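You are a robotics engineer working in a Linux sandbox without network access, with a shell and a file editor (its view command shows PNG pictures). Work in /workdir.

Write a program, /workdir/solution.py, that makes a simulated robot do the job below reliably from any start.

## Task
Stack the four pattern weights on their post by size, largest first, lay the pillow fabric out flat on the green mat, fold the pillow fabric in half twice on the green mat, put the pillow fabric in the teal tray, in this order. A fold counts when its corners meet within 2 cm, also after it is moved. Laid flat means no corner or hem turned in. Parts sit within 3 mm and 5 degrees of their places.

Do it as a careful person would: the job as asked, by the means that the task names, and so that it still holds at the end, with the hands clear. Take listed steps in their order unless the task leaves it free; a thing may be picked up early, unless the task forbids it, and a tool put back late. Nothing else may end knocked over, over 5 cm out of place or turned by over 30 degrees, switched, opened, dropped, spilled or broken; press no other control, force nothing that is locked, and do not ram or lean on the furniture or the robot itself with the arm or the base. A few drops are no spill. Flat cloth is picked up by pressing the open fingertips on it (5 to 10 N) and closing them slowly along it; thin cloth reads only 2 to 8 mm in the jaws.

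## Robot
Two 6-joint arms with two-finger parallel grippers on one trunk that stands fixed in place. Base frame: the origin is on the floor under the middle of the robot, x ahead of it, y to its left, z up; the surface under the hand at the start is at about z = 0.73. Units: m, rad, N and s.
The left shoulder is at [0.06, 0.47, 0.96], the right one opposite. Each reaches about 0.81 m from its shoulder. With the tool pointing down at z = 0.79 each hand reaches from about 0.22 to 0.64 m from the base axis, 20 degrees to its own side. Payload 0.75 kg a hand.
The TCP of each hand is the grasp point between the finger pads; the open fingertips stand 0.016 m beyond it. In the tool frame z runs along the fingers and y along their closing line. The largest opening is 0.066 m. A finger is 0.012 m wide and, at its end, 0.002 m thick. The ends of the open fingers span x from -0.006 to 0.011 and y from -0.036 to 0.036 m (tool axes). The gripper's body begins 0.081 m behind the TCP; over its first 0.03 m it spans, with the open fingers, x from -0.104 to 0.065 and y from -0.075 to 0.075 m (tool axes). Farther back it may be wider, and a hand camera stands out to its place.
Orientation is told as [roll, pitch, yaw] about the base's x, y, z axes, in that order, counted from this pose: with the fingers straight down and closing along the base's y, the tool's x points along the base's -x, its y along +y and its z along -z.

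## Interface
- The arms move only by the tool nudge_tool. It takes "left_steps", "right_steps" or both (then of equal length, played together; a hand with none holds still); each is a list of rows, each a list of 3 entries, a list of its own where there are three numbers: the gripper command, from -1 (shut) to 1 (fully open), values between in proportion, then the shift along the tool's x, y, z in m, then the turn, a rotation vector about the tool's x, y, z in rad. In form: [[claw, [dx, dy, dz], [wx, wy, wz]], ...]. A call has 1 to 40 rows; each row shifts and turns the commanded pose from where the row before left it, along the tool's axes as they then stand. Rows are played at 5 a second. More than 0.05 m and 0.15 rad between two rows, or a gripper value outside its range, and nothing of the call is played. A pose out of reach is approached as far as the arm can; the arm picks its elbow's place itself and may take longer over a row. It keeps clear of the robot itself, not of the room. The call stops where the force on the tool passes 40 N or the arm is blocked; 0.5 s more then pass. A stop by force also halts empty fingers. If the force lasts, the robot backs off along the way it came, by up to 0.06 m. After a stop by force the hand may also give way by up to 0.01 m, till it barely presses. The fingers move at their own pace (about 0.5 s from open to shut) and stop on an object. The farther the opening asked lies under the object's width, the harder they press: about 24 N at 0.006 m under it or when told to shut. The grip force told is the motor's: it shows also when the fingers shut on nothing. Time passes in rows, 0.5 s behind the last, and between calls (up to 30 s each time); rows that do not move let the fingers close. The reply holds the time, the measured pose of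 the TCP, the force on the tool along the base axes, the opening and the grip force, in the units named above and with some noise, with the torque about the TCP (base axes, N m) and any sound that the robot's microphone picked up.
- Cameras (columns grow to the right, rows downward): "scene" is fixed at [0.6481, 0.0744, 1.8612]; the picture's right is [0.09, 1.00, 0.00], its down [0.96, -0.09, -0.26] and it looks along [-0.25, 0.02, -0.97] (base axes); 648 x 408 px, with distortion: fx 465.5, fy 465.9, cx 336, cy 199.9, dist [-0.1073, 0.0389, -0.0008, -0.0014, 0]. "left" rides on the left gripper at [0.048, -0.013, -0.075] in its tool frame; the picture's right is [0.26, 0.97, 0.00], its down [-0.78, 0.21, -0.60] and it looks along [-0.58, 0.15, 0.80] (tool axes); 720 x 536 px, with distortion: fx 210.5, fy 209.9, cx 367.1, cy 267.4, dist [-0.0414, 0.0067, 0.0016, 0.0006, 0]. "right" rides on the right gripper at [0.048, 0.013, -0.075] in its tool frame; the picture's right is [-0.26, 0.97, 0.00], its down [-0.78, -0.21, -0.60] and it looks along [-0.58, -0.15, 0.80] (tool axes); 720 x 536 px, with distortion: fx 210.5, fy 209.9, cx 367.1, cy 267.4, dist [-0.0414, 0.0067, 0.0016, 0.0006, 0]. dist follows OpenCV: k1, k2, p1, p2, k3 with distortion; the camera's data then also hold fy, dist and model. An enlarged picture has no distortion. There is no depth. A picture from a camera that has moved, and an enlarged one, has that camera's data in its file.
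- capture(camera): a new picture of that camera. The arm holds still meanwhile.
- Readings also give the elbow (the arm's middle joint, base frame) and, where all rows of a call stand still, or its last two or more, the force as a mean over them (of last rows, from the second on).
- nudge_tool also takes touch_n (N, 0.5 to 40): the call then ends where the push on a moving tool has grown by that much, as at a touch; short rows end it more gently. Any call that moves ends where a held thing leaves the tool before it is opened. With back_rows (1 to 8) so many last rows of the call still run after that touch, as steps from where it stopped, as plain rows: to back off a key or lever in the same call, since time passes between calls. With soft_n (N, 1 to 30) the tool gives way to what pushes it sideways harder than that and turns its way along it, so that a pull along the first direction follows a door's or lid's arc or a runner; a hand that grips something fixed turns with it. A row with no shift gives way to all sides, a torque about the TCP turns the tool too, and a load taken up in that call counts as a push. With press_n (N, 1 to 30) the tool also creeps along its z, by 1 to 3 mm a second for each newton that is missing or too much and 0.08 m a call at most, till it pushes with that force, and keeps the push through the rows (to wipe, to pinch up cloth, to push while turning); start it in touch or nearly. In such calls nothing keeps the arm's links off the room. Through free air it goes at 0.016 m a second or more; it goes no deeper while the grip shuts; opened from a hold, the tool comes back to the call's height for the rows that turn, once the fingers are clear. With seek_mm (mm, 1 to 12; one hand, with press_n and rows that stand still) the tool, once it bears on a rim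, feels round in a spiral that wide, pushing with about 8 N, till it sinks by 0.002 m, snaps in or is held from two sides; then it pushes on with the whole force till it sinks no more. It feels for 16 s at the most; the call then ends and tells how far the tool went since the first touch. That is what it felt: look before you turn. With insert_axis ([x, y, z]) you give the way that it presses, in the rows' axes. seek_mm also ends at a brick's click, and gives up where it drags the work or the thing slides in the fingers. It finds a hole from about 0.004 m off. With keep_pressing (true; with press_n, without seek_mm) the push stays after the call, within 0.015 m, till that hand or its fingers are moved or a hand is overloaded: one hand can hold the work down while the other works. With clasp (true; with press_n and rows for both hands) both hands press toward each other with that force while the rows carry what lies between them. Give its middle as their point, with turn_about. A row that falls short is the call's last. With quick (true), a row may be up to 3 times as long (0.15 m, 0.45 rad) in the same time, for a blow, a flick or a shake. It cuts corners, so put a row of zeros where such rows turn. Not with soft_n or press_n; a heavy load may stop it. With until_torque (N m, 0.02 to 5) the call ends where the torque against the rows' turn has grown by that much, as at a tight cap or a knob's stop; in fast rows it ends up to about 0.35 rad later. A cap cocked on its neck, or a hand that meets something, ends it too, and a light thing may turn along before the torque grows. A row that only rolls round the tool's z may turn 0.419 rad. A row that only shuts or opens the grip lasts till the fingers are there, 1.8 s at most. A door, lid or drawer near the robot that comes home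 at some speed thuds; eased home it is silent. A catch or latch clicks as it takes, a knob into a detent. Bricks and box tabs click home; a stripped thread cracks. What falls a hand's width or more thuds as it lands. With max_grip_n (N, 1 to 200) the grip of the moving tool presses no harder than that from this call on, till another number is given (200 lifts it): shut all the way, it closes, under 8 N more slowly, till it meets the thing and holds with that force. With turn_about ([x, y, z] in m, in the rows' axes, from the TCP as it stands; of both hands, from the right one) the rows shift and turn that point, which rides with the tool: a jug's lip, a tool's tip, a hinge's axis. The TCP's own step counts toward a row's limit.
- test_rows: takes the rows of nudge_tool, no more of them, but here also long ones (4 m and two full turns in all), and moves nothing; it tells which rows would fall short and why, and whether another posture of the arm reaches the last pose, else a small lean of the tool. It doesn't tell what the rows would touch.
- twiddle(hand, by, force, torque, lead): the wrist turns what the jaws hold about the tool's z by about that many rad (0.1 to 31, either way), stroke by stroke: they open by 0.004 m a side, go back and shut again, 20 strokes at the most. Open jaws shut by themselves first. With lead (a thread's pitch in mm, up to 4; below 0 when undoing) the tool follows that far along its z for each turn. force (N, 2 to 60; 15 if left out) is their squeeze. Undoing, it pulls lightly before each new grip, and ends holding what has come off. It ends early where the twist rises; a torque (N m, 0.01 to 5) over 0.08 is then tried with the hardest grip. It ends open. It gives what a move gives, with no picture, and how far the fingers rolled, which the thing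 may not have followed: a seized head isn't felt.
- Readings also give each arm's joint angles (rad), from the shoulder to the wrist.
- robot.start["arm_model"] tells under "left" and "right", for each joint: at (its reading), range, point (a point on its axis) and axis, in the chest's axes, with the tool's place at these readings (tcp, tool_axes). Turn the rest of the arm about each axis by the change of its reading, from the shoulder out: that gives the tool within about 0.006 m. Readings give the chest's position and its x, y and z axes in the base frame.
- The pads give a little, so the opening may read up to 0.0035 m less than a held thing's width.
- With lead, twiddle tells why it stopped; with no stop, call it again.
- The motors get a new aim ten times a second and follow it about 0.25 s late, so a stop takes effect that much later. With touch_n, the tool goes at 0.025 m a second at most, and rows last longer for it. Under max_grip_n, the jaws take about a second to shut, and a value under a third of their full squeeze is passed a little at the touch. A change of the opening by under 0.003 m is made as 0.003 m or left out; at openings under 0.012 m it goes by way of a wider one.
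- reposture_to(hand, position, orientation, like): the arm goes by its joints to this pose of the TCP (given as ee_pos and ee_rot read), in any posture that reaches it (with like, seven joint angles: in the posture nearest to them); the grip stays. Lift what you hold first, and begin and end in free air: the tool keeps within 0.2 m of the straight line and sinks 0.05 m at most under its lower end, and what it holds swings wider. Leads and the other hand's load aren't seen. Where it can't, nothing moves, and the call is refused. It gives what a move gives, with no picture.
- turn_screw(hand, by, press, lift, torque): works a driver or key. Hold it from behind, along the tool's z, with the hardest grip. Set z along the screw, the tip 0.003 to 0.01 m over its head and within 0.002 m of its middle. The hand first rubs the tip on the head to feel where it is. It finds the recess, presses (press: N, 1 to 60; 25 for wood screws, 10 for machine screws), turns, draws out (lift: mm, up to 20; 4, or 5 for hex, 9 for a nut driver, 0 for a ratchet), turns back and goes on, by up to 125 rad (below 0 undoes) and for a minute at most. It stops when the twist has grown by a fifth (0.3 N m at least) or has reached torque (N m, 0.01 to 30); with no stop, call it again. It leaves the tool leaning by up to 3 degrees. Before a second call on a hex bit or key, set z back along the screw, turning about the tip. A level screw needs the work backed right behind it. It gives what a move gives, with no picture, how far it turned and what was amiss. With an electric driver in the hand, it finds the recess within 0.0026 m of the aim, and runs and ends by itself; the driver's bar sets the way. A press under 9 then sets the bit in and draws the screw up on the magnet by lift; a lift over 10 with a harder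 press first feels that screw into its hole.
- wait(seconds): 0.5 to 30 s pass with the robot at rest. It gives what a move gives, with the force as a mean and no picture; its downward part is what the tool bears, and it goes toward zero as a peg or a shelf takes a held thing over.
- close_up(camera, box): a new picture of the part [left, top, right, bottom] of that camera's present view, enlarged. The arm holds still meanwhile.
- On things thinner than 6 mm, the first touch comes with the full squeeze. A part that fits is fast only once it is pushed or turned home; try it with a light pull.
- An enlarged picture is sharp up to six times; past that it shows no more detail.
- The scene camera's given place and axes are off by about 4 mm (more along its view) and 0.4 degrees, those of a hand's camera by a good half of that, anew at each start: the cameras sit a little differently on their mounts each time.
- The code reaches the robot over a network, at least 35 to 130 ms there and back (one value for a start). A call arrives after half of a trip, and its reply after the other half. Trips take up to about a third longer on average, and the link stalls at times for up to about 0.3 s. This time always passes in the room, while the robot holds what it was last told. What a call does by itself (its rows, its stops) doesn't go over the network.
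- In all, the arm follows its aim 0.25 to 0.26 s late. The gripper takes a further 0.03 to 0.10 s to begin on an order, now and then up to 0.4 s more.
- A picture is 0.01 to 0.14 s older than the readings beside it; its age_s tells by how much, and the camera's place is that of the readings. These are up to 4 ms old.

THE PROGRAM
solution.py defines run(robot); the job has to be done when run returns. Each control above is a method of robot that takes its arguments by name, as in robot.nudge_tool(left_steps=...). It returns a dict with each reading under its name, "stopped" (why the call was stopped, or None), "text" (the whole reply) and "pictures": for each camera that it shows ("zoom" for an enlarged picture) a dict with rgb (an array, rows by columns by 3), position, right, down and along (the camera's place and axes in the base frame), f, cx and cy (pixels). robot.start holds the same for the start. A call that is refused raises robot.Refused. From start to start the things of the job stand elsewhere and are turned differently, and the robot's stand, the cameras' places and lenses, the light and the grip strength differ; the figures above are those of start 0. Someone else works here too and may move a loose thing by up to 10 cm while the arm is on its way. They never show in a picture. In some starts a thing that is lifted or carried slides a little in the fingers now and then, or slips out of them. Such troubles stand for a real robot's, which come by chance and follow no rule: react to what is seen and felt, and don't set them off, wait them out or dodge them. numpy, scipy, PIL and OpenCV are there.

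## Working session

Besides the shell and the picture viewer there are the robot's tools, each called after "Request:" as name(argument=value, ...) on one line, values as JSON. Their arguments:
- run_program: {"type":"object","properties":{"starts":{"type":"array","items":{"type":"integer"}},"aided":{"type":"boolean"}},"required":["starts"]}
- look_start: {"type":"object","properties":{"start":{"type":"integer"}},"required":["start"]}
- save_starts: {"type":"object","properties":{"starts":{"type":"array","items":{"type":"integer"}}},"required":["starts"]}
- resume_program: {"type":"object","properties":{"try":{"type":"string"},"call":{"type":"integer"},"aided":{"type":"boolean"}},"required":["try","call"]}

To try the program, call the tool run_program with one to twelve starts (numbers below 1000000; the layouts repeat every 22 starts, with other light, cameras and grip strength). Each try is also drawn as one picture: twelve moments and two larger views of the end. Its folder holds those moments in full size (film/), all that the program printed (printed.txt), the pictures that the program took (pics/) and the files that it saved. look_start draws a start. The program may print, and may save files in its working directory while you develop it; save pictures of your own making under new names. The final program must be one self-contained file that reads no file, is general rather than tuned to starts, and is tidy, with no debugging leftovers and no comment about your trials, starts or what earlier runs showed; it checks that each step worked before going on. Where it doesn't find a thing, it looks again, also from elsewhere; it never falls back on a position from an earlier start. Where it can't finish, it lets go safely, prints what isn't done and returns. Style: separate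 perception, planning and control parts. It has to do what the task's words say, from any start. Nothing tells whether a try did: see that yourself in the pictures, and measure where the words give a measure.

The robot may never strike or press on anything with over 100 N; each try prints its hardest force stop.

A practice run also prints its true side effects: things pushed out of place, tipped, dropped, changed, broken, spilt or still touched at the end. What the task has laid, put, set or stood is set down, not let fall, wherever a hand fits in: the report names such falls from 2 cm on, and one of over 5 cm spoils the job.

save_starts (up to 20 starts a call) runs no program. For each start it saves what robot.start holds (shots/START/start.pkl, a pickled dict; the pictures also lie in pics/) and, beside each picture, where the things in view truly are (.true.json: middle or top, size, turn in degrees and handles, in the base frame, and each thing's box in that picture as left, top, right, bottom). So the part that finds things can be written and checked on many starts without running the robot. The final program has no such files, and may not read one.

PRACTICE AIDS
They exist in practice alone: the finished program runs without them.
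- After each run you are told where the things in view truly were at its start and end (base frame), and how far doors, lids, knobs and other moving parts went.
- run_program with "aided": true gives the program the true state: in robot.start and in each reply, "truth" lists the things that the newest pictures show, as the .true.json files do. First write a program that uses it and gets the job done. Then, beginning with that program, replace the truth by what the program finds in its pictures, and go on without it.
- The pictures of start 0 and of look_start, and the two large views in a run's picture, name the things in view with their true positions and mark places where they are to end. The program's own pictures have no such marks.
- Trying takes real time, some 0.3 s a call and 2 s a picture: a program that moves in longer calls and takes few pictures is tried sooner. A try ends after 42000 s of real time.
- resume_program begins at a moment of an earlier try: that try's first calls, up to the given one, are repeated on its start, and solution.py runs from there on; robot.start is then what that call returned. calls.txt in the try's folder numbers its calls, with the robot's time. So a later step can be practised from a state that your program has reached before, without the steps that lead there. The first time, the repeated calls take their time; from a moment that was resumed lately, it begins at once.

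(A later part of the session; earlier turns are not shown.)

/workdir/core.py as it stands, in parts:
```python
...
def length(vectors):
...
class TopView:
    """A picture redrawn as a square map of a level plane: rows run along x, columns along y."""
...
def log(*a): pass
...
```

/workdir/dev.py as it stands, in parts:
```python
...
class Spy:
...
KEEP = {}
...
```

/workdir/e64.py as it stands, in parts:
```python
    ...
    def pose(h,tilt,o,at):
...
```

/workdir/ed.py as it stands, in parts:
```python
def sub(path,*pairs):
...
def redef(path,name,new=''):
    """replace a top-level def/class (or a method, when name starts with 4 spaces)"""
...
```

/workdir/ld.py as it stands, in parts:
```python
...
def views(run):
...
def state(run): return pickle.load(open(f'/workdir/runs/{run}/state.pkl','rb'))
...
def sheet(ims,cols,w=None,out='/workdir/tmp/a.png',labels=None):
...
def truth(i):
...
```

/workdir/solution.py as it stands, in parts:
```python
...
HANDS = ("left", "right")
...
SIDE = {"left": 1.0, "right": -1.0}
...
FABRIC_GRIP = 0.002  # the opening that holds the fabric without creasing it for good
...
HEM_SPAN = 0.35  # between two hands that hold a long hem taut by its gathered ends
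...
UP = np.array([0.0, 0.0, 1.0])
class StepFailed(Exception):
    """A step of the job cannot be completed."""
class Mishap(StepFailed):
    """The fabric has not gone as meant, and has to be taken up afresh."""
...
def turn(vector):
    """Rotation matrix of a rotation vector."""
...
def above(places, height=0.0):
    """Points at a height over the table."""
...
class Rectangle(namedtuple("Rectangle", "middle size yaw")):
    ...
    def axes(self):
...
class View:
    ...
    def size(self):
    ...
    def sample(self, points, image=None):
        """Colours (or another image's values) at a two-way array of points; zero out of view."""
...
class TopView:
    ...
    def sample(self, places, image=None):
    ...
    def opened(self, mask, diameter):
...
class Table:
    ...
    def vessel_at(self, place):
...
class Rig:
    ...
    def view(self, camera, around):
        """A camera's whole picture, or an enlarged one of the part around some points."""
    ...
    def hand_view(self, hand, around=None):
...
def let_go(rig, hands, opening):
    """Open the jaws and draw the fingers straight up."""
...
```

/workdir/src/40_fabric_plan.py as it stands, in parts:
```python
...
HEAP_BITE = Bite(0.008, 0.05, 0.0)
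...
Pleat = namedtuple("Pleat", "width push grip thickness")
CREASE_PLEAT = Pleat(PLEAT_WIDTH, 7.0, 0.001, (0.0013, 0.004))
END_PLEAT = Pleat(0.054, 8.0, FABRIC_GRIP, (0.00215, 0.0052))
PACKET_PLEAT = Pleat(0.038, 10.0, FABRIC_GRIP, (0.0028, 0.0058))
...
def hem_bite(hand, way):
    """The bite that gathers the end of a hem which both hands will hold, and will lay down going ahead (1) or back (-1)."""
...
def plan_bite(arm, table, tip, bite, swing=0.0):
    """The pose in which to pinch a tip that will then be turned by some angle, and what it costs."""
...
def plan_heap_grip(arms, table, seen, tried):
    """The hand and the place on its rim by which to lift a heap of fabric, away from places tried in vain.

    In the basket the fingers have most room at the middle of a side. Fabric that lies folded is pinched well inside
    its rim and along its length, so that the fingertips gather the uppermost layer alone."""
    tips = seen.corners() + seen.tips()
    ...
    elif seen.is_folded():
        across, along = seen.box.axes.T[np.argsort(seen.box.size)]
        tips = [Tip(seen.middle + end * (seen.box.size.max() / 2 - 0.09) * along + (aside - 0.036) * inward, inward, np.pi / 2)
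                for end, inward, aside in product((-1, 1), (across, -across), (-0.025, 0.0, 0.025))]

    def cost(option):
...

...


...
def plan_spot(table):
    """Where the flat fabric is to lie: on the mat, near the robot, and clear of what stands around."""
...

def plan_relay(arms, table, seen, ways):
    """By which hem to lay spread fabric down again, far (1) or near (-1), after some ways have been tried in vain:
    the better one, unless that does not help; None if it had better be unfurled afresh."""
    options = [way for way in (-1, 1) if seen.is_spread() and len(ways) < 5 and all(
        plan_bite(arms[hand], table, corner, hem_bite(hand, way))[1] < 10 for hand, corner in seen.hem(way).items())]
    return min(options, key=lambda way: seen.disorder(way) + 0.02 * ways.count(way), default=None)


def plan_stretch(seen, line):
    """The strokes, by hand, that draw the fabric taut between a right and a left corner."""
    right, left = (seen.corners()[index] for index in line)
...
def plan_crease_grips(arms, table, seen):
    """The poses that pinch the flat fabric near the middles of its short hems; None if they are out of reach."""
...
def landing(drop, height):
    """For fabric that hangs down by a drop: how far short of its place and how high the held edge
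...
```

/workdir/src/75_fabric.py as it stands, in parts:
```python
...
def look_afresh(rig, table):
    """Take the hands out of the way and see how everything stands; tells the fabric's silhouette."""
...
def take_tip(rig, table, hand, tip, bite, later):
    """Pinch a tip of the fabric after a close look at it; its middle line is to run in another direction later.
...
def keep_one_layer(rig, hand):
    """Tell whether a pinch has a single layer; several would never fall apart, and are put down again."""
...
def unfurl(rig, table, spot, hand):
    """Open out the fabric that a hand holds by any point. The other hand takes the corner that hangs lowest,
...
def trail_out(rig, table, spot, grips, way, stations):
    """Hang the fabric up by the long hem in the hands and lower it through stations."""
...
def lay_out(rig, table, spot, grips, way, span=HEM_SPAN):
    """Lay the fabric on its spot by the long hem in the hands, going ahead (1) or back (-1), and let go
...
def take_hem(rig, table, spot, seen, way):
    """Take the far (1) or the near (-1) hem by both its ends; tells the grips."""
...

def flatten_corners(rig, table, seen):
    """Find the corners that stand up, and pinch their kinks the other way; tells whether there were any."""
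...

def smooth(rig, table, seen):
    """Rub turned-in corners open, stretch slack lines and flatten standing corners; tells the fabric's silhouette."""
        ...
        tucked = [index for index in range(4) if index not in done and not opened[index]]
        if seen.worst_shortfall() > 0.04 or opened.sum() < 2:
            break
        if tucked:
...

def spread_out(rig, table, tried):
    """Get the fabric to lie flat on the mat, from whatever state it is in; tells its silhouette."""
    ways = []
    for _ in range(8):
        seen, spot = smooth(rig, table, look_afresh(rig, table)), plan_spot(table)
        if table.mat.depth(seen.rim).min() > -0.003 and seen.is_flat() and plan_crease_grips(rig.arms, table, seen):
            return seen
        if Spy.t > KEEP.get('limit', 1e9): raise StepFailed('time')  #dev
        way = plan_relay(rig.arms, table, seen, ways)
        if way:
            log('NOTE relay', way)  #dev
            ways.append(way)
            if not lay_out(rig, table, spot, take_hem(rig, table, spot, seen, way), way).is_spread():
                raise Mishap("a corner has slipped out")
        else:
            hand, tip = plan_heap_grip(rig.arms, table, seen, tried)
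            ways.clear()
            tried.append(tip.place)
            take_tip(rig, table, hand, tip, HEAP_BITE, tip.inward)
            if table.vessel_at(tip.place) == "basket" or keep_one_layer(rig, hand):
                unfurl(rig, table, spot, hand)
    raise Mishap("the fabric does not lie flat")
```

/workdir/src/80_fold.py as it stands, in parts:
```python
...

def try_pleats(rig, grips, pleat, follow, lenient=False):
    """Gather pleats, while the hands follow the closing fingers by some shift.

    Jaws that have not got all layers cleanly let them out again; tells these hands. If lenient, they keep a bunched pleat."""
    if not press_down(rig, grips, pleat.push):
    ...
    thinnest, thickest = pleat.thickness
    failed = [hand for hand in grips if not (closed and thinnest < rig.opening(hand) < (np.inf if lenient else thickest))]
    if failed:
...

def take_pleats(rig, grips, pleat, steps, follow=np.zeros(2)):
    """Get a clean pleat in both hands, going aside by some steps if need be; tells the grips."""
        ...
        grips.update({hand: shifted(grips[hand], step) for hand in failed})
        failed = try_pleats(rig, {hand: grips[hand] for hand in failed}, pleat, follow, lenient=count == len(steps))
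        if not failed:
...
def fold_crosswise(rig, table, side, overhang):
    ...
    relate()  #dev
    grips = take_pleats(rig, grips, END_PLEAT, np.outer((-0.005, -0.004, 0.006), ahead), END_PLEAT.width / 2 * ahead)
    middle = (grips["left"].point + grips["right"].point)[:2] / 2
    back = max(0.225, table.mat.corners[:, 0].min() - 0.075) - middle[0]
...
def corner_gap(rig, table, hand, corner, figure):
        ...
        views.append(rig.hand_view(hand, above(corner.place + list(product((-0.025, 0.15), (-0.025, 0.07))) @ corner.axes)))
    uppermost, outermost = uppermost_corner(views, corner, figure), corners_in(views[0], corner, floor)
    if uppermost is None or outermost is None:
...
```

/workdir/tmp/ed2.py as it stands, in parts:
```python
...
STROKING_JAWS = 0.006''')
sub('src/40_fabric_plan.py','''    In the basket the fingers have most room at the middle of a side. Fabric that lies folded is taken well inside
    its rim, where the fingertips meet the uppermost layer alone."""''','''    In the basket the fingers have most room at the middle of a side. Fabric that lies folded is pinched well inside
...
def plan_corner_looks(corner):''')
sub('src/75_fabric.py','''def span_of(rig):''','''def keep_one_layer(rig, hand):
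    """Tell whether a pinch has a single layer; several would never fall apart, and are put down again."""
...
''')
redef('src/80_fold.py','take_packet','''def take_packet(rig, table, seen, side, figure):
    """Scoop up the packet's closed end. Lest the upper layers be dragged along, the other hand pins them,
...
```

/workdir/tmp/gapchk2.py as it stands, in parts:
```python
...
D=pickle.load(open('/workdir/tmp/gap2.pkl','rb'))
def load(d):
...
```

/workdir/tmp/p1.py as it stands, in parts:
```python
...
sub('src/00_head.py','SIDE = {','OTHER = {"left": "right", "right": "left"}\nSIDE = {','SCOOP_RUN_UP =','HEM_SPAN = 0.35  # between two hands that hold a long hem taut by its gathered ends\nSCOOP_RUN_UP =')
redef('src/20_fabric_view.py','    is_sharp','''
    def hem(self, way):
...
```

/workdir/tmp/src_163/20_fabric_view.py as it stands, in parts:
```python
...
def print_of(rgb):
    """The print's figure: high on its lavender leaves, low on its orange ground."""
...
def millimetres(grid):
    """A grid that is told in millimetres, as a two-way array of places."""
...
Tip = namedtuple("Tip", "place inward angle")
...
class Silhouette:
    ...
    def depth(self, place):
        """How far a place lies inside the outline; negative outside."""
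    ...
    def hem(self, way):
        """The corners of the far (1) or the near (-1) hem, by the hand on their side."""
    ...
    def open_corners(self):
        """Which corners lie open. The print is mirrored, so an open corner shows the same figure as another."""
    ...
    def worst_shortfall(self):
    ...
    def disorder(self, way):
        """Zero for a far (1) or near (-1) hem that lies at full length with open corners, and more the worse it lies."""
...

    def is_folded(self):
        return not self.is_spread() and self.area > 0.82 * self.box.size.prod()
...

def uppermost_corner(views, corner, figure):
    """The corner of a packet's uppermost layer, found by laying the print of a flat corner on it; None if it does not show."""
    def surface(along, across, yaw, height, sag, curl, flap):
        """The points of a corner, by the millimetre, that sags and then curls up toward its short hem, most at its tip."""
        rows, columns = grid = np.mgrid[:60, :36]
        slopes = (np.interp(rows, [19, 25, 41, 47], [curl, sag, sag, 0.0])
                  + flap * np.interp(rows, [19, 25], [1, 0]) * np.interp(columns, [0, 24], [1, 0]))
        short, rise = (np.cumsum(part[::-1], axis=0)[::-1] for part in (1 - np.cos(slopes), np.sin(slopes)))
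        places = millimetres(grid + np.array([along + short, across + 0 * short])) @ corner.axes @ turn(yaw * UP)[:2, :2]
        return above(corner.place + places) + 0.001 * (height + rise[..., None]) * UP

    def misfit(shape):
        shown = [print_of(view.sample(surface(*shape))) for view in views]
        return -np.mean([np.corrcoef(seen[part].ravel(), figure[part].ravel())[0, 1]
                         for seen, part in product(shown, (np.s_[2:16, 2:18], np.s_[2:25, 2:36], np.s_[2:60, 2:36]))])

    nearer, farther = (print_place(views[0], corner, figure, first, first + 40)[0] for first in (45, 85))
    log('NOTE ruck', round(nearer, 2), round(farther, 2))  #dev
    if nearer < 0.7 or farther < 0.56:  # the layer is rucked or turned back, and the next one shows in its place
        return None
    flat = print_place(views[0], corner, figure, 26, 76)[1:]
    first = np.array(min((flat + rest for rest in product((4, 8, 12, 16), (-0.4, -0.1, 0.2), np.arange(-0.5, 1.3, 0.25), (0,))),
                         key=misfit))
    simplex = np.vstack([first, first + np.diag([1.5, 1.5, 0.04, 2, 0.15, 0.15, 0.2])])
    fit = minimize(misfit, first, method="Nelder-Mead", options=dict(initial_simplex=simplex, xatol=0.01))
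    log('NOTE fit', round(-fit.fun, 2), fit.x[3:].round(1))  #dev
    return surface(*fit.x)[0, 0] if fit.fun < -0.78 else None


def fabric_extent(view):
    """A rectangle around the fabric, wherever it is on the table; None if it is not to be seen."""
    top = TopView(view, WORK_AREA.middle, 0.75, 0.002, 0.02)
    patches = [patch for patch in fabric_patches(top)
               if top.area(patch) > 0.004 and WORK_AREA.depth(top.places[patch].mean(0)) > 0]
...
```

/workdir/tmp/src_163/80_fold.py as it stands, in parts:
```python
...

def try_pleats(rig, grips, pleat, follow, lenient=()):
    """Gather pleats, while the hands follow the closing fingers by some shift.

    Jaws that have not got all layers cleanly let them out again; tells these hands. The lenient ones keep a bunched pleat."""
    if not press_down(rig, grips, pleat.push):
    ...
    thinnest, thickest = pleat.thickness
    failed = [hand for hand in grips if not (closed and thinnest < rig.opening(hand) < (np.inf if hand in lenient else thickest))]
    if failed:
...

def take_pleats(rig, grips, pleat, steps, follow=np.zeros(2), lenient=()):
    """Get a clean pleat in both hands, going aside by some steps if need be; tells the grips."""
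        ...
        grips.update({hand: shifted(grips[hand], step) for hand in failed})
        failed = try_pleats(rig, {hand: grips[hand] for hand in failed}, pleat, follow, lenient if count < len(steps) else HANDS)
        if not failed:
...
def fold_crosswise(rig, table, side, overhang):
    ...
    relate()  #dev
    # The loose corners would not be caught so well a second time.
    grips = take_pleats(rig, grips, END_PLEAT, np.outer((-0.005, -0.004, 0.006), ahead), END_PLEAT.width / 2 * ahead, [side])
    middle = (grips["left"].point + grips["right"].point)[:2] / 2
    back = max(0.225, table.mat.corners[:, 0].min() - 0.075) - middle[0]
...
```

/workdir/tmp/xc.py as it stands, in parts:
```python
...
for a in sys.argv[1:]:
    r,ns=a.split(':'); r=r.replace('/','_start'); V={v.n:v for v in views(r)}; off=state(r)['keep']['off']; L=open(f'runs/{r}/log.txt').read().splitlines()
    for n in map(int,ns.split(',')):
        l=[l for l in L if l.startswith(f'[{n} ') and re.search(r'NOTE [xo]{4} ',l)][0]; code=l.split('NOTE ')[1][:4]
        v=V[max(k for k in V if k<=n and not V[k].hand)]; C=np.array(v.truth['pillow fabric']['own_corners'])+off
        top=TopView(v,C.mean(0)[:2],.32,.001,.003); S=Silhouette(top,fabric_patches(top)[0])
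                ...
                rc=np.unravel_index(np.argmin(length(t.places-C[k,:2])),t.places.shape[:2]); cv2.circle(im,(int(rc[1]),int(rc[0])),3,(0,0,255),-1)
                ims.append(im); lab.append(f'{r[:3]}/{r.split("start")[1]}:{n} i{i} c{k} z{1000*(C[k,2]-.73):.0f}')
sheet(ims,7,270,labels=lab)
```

View /workdir/tmp/a.png

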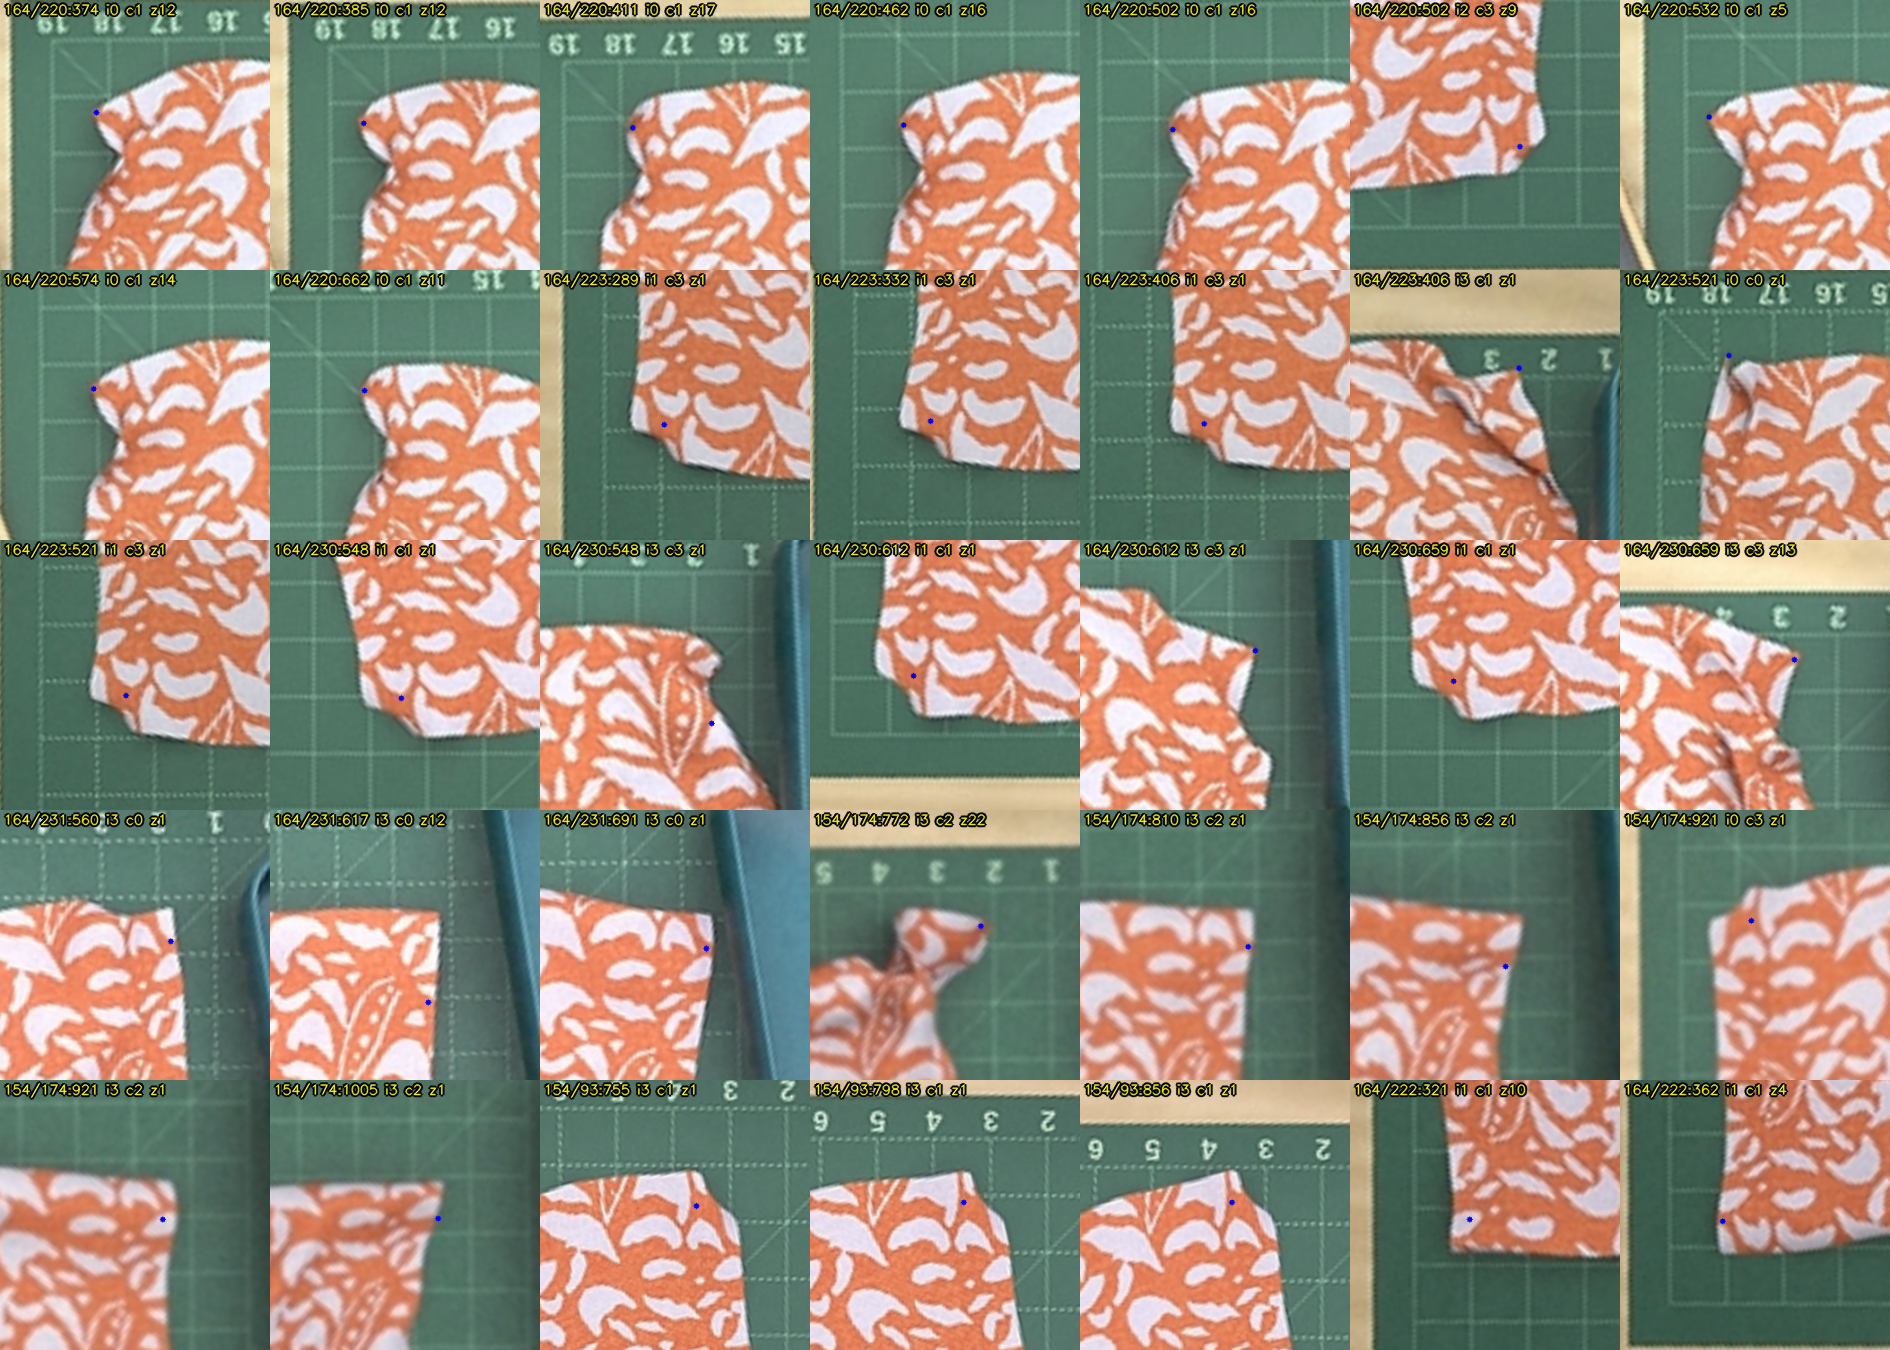

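```bash
cd /workdir; cat > tmp/uv.py <<'E'
import sys,re; sys.path.insert(0,'/workdir')
from ld import *
ims=[];lab=[]
for a in sys.argv[1:]:
    r,ns=a.split(':'); r=r.replace('/','_start'); V={v.n:v for v in views(r)}; off=state(r)['keep']['off']; L=open(f'runs/{r}/log.txt').read().splitlines(); lo,hi=map(int,ns.split('-'))
    for l in L:
        if re.search(r'NOTE (\d+ l\d|dis)',l):
            n=int(l[1:].split()[0])
            if not lo<=n<=hi: continue
            v=V[max(k for k in V if k<=n and not V[k].hand)]; C=np.array(v.truth['pillow fabric']['own_corners'])+off
            t=TopView(v,np.array([.45,0]),.3,.002,.003); im=np.ascontiguousarray(t.rgb)
            for k in range(4):
                q=v.pose.point+(C[k]-v.pose.point)*(.733-v.pose.point[2])/(C[k,2]-v.pose.point[2])
                rc=np.unravel_index(np.argmin(length(t.places-q[:2])),t.places.shape[:2]); cv2.circle(im,(int(rc[1]),int(rc[0])),2,(0,0,255),-1); cv2.putText(im,str(k),(int(rc[1])+3,int(rc[0])),0,.5,(0,255,255),2)
            ims.append(im); lab.append(f'{r.split("start")[1]}:{n} '+l.split('NOTE ')[1])
sheet(ims,6,320,labels=lab)
E
python3 tmp/uv.py 169/241:0-548 169/242:0-480 169/245:0-230
```

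```text
(no output)
```

View /workdir/tmp/a.png

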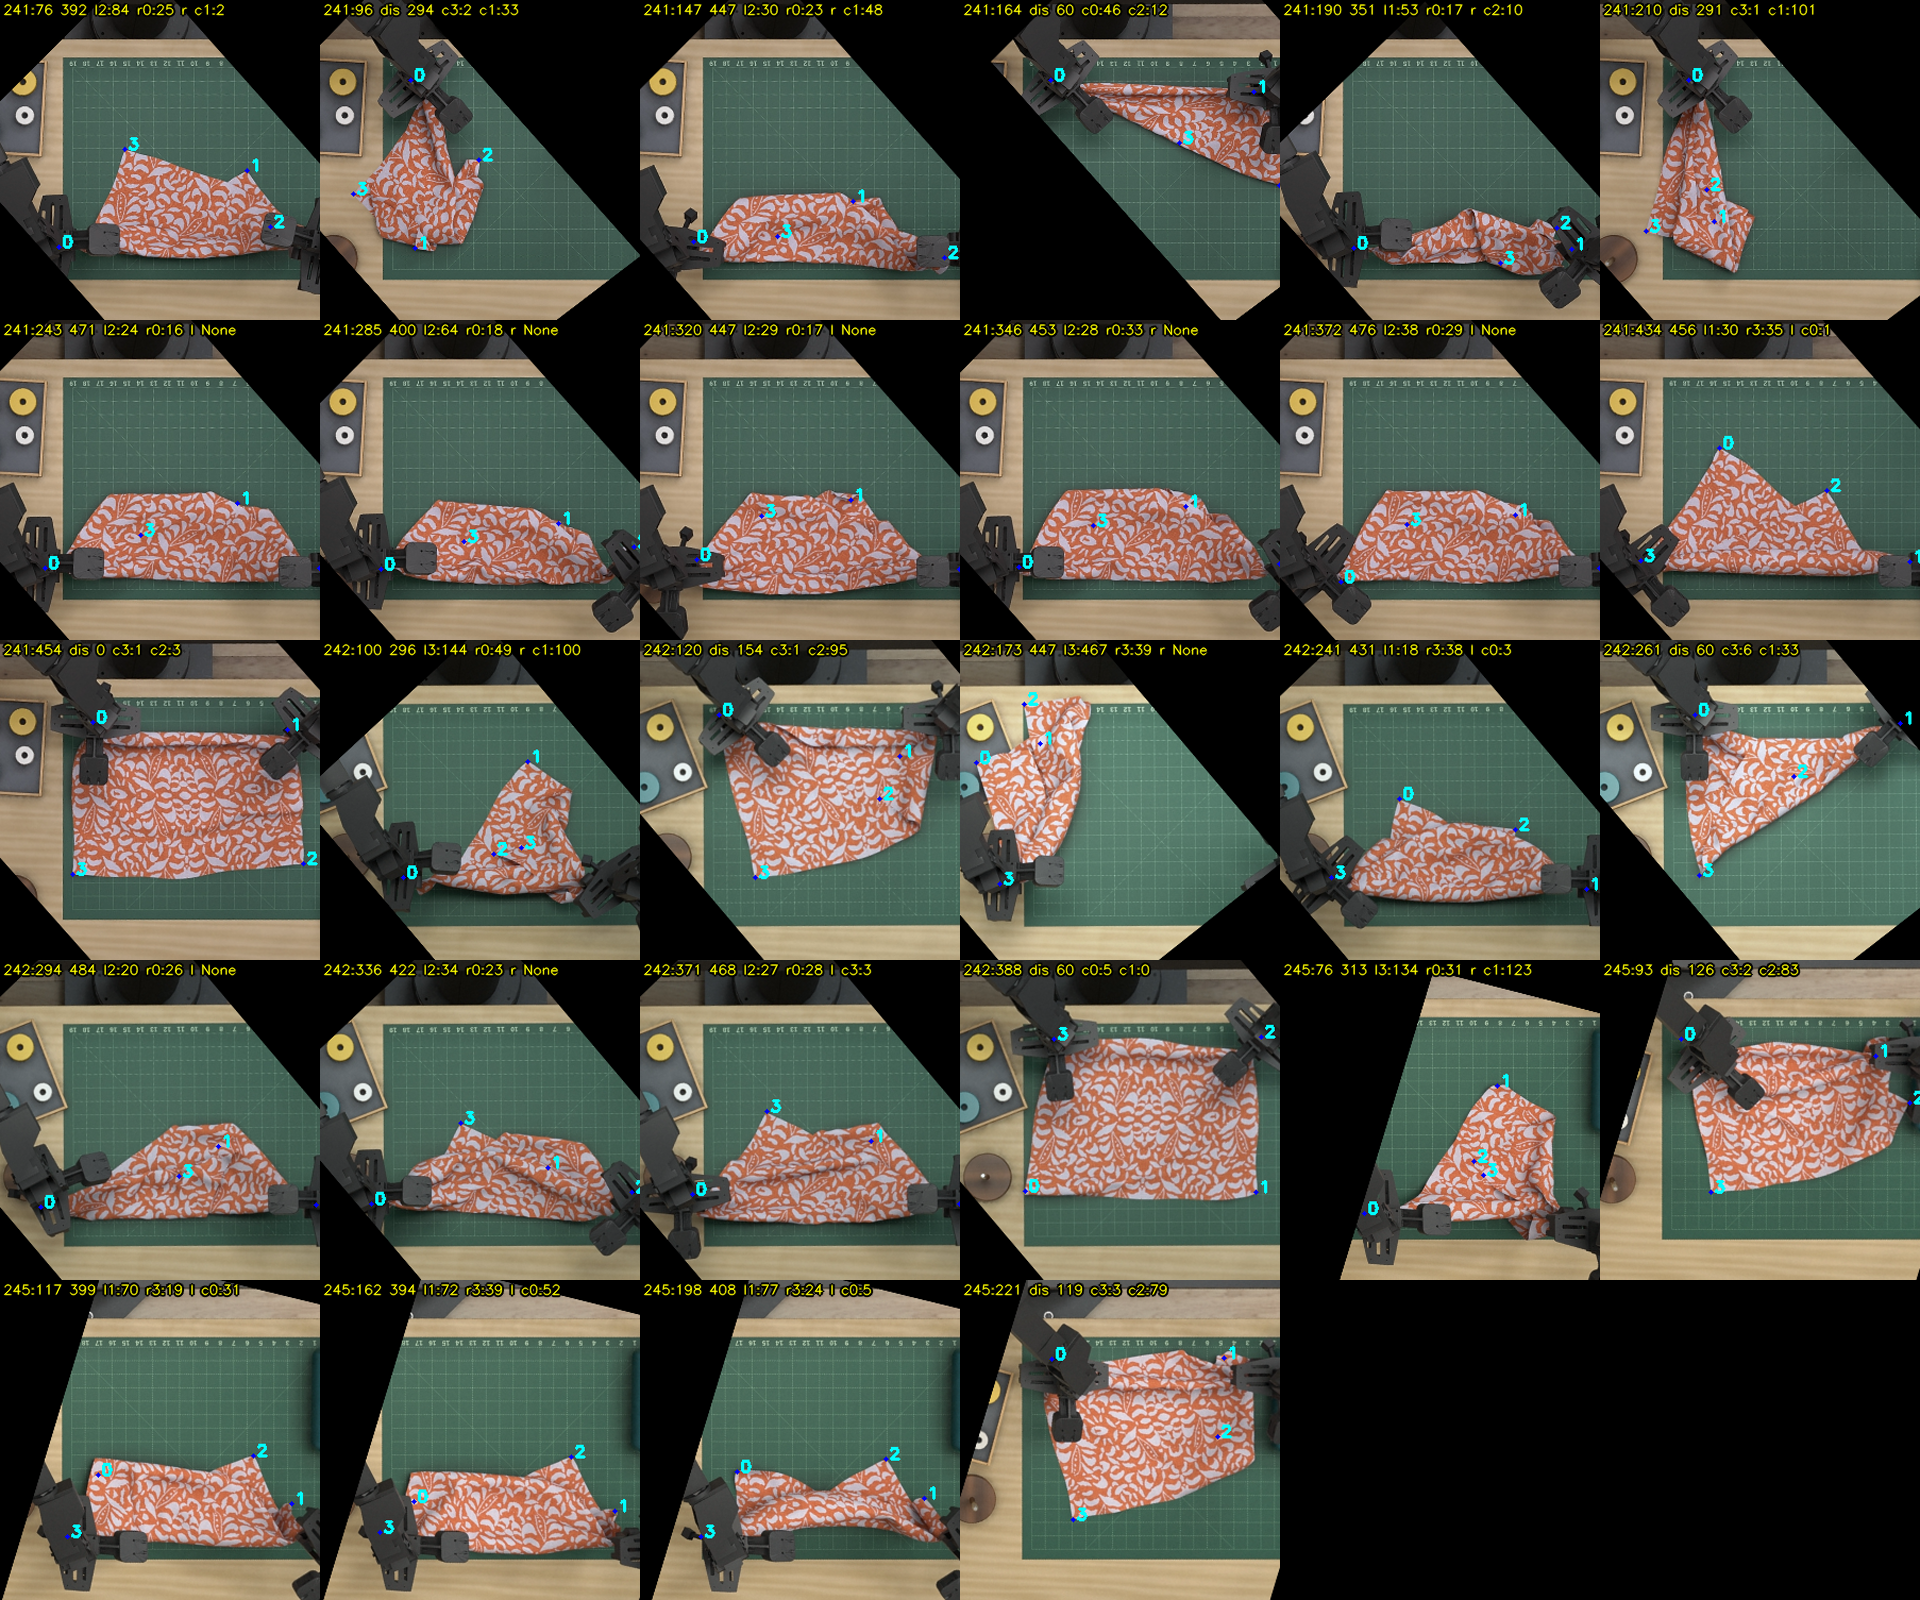

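```bash
cd /workdir; cat tmp/tr.py | head -30; python3 tmp/tr.py 150 152 154 156 164 169 | cut -c1-230
```

```text
import sys,re; sys.path.insert(0,'/workdir')
from ld import *
ss=lambda v:'['+','.join(f'{x:3.0f}' for x in np.ravel(v))+']'
for r in sum((runs(p+'_*') for p in sys.argv[1:]),[]):
    L=open(f'runs/{r}/log.txt').read().splitlines(); num=lambda l:int(l[1:].split()[0])
    F=[num(l) for l in L if re.search(r'NOTE in -?\d',l)]
    if not F: continue
    V=pickle.load(open(f'runs/{r}/views.pkl','rb')); T=lambda n:[v for v in V if v['n']<=n][-1]['truth']['pillow fabric']
    last=-99
    for n in F:
        if n-last<20: last=n; continue
        last=n
        p=[l for l in L if 'PINCHED' in l and num(l)<n][-1]; g=[num(l) for l in L if 'NOTE gap' in l and num(l)<num(p)]
        if not g: continue
        side=[l.split()[4] for l in L if re.search('NOTE (right|left) 0',l) and num(l)<n][-1]
        f0=max(num(l) for l in L if 'NOTE near' in l and num(l)<n); tries=sum('PINCHED' in l and g0<num(l)<n for g0 in [min(num(l) for l in L if 'NOTE gap' in l and num(l)>f0)] for l in L)
        C0=1000*np.array(T(f0)['own_corners']); k=np.argsort(C0[:,0]); c0,c3=sorted(k[:2],key=lambda i:C0[i,0]); c1,c2=sorted(k[2:],key=lambda i:abs(i-c0)==2)
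        out=[]
        for m in (g[-1],num(p)+1,n):
            f=T(m); C=1000*np.array(f['own_corners']); d=1000*np.array(f['centre'][:2])-C[:,:2].mean(0); a=heading(bearing(d)-SIDE[side]*0.62); R=np.array([a,-SIDE[side]*leftward(a)])
            out.append('0'+ss(R@(C[c0]-C[c2])[:2])+'3'+ss(R@(C[c3]-C[c2])[:2])+'1'+ss(R@(C[c1]-C[c2])[:2]))
        print(r[:3],r.split('start')[1],g[-1],side[0],tries,p.split()[-1],*out,sep=' ')
150 45 253 r 1 0.0037 0[  2,  7]3[  3, -1]1[  8, -2] 0[  2,  7]3[  3, -1]1[  8, -2] 0[  8,  9]3[ 10,  1]1[  2, -3]
150 47 265 r 1 0.0037 0[  6,  4]3[  6,  1]1[  7, -5] 0[  6,  5]3[  5,  2]1[  6, -4] 0[ 10,  7]3[ 11,  5]1[  6, -5]
150 49 285 r 1 0.0036 0[  8,  7]3[  5, -2]1[  8, -6] 0[  7,  7]3[  4, -1]1[  8, -6] 0[ 12,  6]3[ 10, -2]1[  5, -5]
150 51 222 r 1 0.0052 0[ 10, -7]3[ 10, -8]1[ 10, -5] 0[ 20,  4]3[ 10, -7]1[ 10, -4] 0[ 44, 24]3[ 20, -1]1[  5, -6]
150 54 269 r 2 0.0034 0[  0, -7]3[ -4, -6]1[  9, -7] 0[ 16, -4]3[  7, -7]1[  9, -6] 0[ 22, -2]3[ 16, -5]1[  2, -8]
150 56 271 r 1 0.0042 0[  4,  3]3[  5,  6]1[  7, -7] 0[  4,  3]3[  5,  5]1[  8, -8] 0[ 10,  8]3[  8,  5]1[  4, -7]
152 69 505 r 1 0.004 0[ 10, -0]3[  4, -3]1[  9, -5] 0[  9, -1]3[  3, -3]1[  9, -6] 0[ 14,  2]3[  7, -1]1[  4, -6]
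152 75 315 r 1 0.0039 0[ -5, -9]3[ -5, -8]1[  8, -6] 0[ -3, -9]3[ -4, -8]1[  8, -6] 0[  4, -6]3[  4, -7]1[  8, -5]
152 78 423 r 2 0.0034 0[  1, 16]3[ 11, 17]1[ 10, -4] 0[  4, 18]3[ 11, 19]1[ 11, -3] 0[ 12, 20]3[ 15, 19]1[  1, -5]
152 79 312 r 1 0.0038 0[  0,  8]3[  3,  6]1[ 11, -5] 0[  2,  9]3[  2,  6]1[ 11, -5] 0[  4, 10]3[  6,  6]1[ 10, -5]
154 91 323 r 1 0.0035 0[-11, -8]3[ -7, -0]1[  5, -6] 0[ -8, -6]3[ -6, -1]1[  6, -6] 0[  2,  0]3[ -1, -0]1[  3, -4]
154 92 330 r 1 0.0045 0[  6,  8]3[ 11,  9]1[ 13, -3] 0[  6,  9]3[ 10,  8]1[ 13, -3] 0[ 15, 18]3[ 15, 16]1[  6, -5]
154 92 1030 l 1 0.0045 0[ 10,  5]3[  7, -2]1[ 11,  3] 0[ 11,  4]3[  7, -3]1[ 12,  2] 0[  8,  4]3[  5, -2]1[  4,  0]
154 94 369 r 2 0.0038 0[ -2, -4]3[ -2, -3]1[  9, -5] 0[ -3, -1]3[ -2, -2]1[  9, -4] 0[  8,  7]3[  9,  4]1[  8, -2]
154 95 327 r 1 0.004 0[163,-32]3[ 14,  4]1[  9, -9] 0[163,-29]3[ 15,  5]1[ 10, -8] 0[  9,  9]3[  7,  7]1[  5, -5]
154 96 558 r 4 0.0044 0[  6,  7]3[  7,  6]1[  2,-23] 0[ 14, 12]3[  6,  7]1[  1,-22] 0[ 30, 19]3[ 24, 16]1[ -1,-24]
154 99 372 r 2 0.004 0[  5,  7]3[  4,  6]1[  9, -7] 0[ 14, 12]3[ 12, 10]1[ 10, -6] 0[ 30, 24]3[ 31, 23]1[  3, -5]
154 174 367 r 2 0.0041 0[  5,  7]3[  3,  3]1[  7, -4] 0[ 13,  8]3[ 11,  6]1[  7, -4] 0[ 26, 17]3[ 26, 15]1[  2, -5]
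156 203 286 r 3 0.0048 0[  5, -4]3[  4, -6]1[ 12, -6] 0[  4, -4]3[  3, -6]1[ 11, -5] 0[  9,  1]3[  7, -2]1[ 12, -3]
156 204 379 r 1 0.005 0[ -9, -6]3[-10, -5]1[  6,-10] 0[ -8, -2]3[-10, -5]1[  5,-10] 0[ -5,  4]3[ -6,  1]1[  4, -8]
156 205 287 r 1 0.0043 0[ -8,  6]3[ -2,  9]1[  7,-11] 0[ -5,  9]3[ -1, 11]1[  6,-10] 0[ 22, 31]3[  2,  8]1[  5, -9]
156 207 336 r 3 0.0036 0[  5,  4]3[  5,  2]1[ 10, -3] 0[  5,  4]3[  4,  2]1[ 10, -3] 0[  8,  6]3[  6,  3]1[  4, -4]
156 211 331 r 4 0.0035 0[  4, -5]3[  5, -6]1[ 13, -0] 0[  3, -5]3[  5, -7]1[ 13, -1] 0[ 13,  2]3[ 13, -0]1[  2, -3]
164 221 586 r 1 0.0051 0[ 13, 10]3[ 13,  4]1[ 12,  1] 0[ 14, 10]3[ 13,  4]1[ 12,  1] 0[ 20, 14]3[ 15,  8]1[  6,  0]
164 224 307 r 4 0.0044 0[ -1, -5]3[ -0,-12]1[ 10, -5] 0[  1, -4]3[ -0,-12]1[ 10, -5] 0[  8,  4]3[  7, -4]1[  6, -4]
164 225 360 r 4 0.0039 0[  4,  1]3[  1,  1]1[  7, -9] 0[  3,  2]3[  0,  1]1[  6, -9] 0[ 20,  8]3[ 22,  7]1[  2, -7]
164 226 546 r 1 0.0042 0[  4, -9]3[  4,-12]1[ 11, -3] 0[  5,-10]3[  5,-12]1[ 11, -3] 0[  9, -5]3[  5,-10]1[  3, -2]
164 227 400 r 1 0.004 0[ -8,  2]3[-11,  3]1[  2, -8] 0[  0, 11]3[-11,  4]1[  4, -8] 0[ 13, 29]3[-10,  7]1[  1, -8]
164 228 286 r 3 0.005 0[ -0, -6]3[ -3, -5]1[  6, -7] 0[ -0, -6]3[ -3, -5]1[  7, -7] 0[  6,  2]3[  4,  2]1[  4, -7]
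164 229 287 r 1 0.0043 0[ -9, -1]3[ -5, -5]1[  8, -6] 0[ -3,  2]3[ -5, -5]1[  8, -6] 0[ 13, 18]3[ -2,  4]1[  6, -6]
169 244 348 r 2 0.0041 0[  4,-12]3[  8,-10]1[  7, -9] 0[  4,-12]3[  8, -9]1[  7, -9] 0[ 13, -5]3[ 12, -8]1[  1, -7]
169 248 448 r 1 0.005 0[  7, -7]3[ 17, -2]1[  9, -4] 0[  9, -6]3[ 15, -1]1[  9, -4] 0[ 38, 18]3[ 19,  2]1[  1, -7]
```

```bash
cd /workdir; cp -r src tmp/src_169; cat > tmp/ed7.py <<'E'
import sys; sys.path.insert(0,'/workdir')
from ed import *
redef('src/20_fabric_view.py','uppermost_corner','''def uppermost_corner(views, corner, figure):
    """The corner of a packet's uppermost layer, found by laying the print of a flat corner on it; None if it does not show."""
    def surface(along, across, yaw, height, sag, curl, flap, arch):
        """The points of a corner, by the millimetre, that sags and then curls up toward its short hem, most at its tip.
        Its long hem arches just behind that."""
        rows, columns = grid = np.mgrid[:60, :36]
        slopes = (np.interp(rows, [19, 25, 41, 47], [curl, sag, sag, 0.0])
                  + flap * np.interp(rows, [19, 25], [1, 0]) * np.interp(columns, [0, 24], [1, 0]),
                  arch * np.interp(rows, [0, 22, 44], [0, 1, 0]) * np.interp(columns, [19, 25], [1, 0]))
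        losses, rises = np.swapaxes([np.flip(np.cumsum(np.flip([1 - np.cos(slope), np.sin(slope)], axis), axis), axis)
                                     for axis, slope in enumerate(slopes, 1)], 0, 1)
        places = (millimetres(grid + losses) + 0.001 * np.array([along, across])) @ corner.axes @ turn(yaw * UP)[:2, :2]
        return above(corner.place + places) + 0.001 * (height + rises.sum(0)[..., None]) * UP

    def misfit(shape):
        shown = [print_of(view.sample(surface(*shape))) for view in views]
        return -np.mean([np.corrcoef(seen[part].ravel(), figure[part].ravel())[0, 1]
                         for seen, part in product(shown, (np.s_[2:16, 2:18], np.s_[2:25, 2:36], np.s_[2:60, 2:36]))])

    def fit(curls):
        first = np.array(min((flat + rest + (0, 0) for rest in product((4, 8, 12, 16), (-0.4, -0.1, 0.2, 0.5), curls)), key=misfit))
        simplex = np.vstack([first, first + np.diag([1.5, 1.5, 0.04, 2, 0.15, 0.15, 0.2, 0.2])])
        return minimize(misfit, first, method="Nelder-Mead", options=dict(initial_simplex=simplex, xatol=0.01))

    nearer, farther = (print_place(views[0], corner, figure, first, first + 40)[0] for first in (45, 85))
    log('NOTE ruck', round(nearer, 2), round(farther, 2))  #dev
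    if nearer < 0.7 or farther < 0.56:  # the layer is rucked or turned back, and the next one shows in its place
        return None
    flat = print_place(views[0], corner, figure, 26, 76)[1:]
    best = min(fit(np.arange(-1, 0, 0.25)), fit(np.arange(0, 1.3, 0.25)), key=lambda result: result.fun)
    log('NOTE fit', round(-best.fun, 2), best.x[3:].round(1))  #dev
    return surface(*best.x)[0, 0] if best.fun < -0.76 else None
''')
sub('src/20_fabric_view.py','''    def is_folded(self):''','''    def is_roughly_flat(self):
        return self.is_spread() and self.worst_shortfall() < 0.04 and self.open_corners().sum() >= 2

    def is_folded(self):''')
sub('src/40_fabric_plan.py','''END_PLEAT = Pleat(0.054, 8.0, FABRIC_GRIP, (0.00215, 0.0052))''','''END_PLEAT = Pleat(0.054, 8.0, FABRIC_GRIP, (0.0015, 0.0052))''',
'''Fabric that lies folded is pinched well inside
    its rim and along its length, so that the fingertips gather the uppermost layer alone."""''','''Fabric that lies folded is pinched aslant
    and well inside its rim, so that the fingertips gather the uppermost layer alone."""''',
'''        across, along = seen.box.axes.T[np.argsort(seen.box.size)]
        tips = [Tip(seen.middle + end * (seen.box.size.max() / 2 - 0.09) * along + (aside - 0.036) * inward, inward, np.pi / 2)
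                for end, inward, aside in product((-1, 1), (across, -across), (-0.025, 0.0, 0.025))]
''','''        along = seen.box.axes[:, np.argmax(seen.box.size)]
        tips = [Tip(seen.middle + way * along - 0.036 * inward, inward, np.pi / 2)
                for way, inward in product((-0.02, 0.02), seen.box.diagonals)]
''')
redef('src/40_fabric_plan.py','plan_relay','''def plan_relay(arms, table, seen, ways):
    """By which hem to lay spread fabric down again, far (1) or near (-1), after some ways have been tried in vain:
    the better one, unless that does not help. A corner that stays turned in lies underneath, so the fabric is then
    turned over (0). None if it had better be unfurled afresh."""
    options = [way for way in (-1, 1) if seen.is_spread() and len(ways) < 7 and all(
        plan_bite(arms[hand], table, corner, hem_bite(hand, way))[1] < 10 for hand, corner in seen.hem(way).items())]
    if 1 in options and 0 < len(ways) < 6 and all(ways[-2:]) and seen.is_roughly_flat() and not seen.open_corners().all():
        return 0
    return min(options, key=lambda way: seen.disorder(way) + 0.02 * ways.count(way), default=None)
''')
sub('src/75_fabric.py','''def flatten_corners(rig, table, seen):''','''def turn_over(rig, table, spot, seen):
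    """Lay the fabric on its other face: the far hem is trailed back to the near side."""
    grips = {hand: grip._replace(skew=grip.skew - SIDE[hand] * np.pi / 2) for hand, grip in take_hem(rig, table, spot, seen, 1).items()}
    trail_out(rig, table, spot, grips, -1, [(short - 0.14, HEM_SPAN, height) for short, height in landing(0.3, 0.03)])
    rig.hand_view('left'); rig.hand_view('right')  #dev
    let_go(rig, HANDS, 0.04)


def flatten_corners(rig, table, seen):''',
'''        if seen.worst_shortfall() > 0.04 or opened.sum() < 2:
''','''        if not seen.is_roughly_flat():
''')
redef('src/75_fabric.py','spread_out','''def spread_out(rig, table, tried):
    """Get the fabric to lie flat on the mat, from whatever state it is in; tells its silhouette."""
    ways, choosy = [], 2
    for _ in range(12):
        seen, spot = smooth(rig, table, look_afresh(rig, table)), plan_spot(table)
        if table.mat.depth(seen.rim).min() > -0.003 and seen.is_flat() and plan_crease_grips(rig.arms, table, seen):
            return seen
        if Spy.t > KEEP.get('limit', 1e9): raise StepFailed('time')  #dev
        way = plan_relay(rig.arms, table, seen, ways)
        log('NOTE relay', way)  #dev
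        ways.append(way)
        if way is None:
            hand, tip = plan_heap_grip(rig.arms, table, seen, tried)
            ways.clear()
            tried.append(tip.place)
            take_tip(rig, table, hand, tip, HEAP_BITE, tip.inward)
            if table.vessel_at(tip.place) == "basket" or not choosy or keep_one_layer(rig, hand):
                unfurl(rig, table, spot, hand)
            else:
                choosy -= 1
        elif way == 0:
            turn_over(rig, table, spot, seen)
        elif not lay_out(rig, table, spot, take_hem(rig, table, spot, seen, way), way).is_spread():
            raise Mishap("a corner has slipped out")
    raise Mishap("the fabric does not lie flat")
''')
sub('src/80_fold.py','''END_PLEAT.width / 2 * ahead)
''','''END_PLEAT.width / 2 * ahead, [side])
''','''    grips = take_pleats(rig, grips, END_PLEAT,''','''    # The loose corners would not be caught so well a second time.
    grips = take_pleats(rig, grips, END_PLEAT,''',
'''def try_pleats(rig, grips, pleat, follow, lenient=False):''','''def try_pleats(rig, grips, pleat, follow, lenient=()):''',
'''tells these hands. If lenient, they keep a bunched pleat."""''','''tells these hands. The lenient ones keep a bunched pleat."""''',
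'''(np.inf if lenient else thickest)''','''(np.inf if hand in lenient else thickest)''',
'''follow=np.zeros(2)):''','''follow=np.zeros(2), lenient=()):''',
'''lenient=count == len(steps))''','''lenient if count < len(steps) else HANDS)''')
E
python3 tmp/ed7.py && ./mk.py && python3 tmp/undef.py solution.py; cat > tmp/gapchk3.py <<'E'
import sys; sys.path.insert(0,'/workdir'); sys.path.insert(0,'/workdir/tmp')
from gapchk2 import *
def one(d):
    V,c,f=load(d); U=core.uppermost_corner(V,c,f)
    if U is None: return [np.nan]*3
    k=np.argmin(length(d['C']-U)); return [*(1000*c.axes@(U-d['C'][k])[:2]),1000*(U-d['C'][k])[2]]
e=np.array([one(d) for d in D[::6]]); print(np.nanmean(e,0),np.nanstd(e,0),np.abs(e-np.load('tmp/gm3.npy')[::6,3:6]).max(1).round(1))
E
python3 tmp/gapchk3.py
```

```text
unused local waves in phases
unused local run in find_rim
unused local across in hem_corners
unused local run in __init__
unused local local in hanging_tip
unused local lowest in overreach
unused local share in plan_leg
unused local ahead in plan_tray_entry
unused local floor in plan_heap_grip
unused local along in plan_heap_grip
unused local pull in plan_stretch
unused local pose in plan_flattening
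unused local point in plan_end_carry
unused local chest in __init__
unused local again in press_down
unused local view in seek_weight
unused local ahead in hold_out
unused local across in hold_out
unused local closed in try_pleats
unused local thinnest in try_pleats
unused local thickest in try_pleats
unused local step in take_pleats
unused globals ['run']
unused methods []
[0.0389 0.8587 1.5389] [2.1306 2.0251 2.9885] [nan  0.  0.  0.  0.  0.  0.  0.  0.  0.  0.  0.  0.  0.  0.  0.  0.  0.  0.  0.]
```

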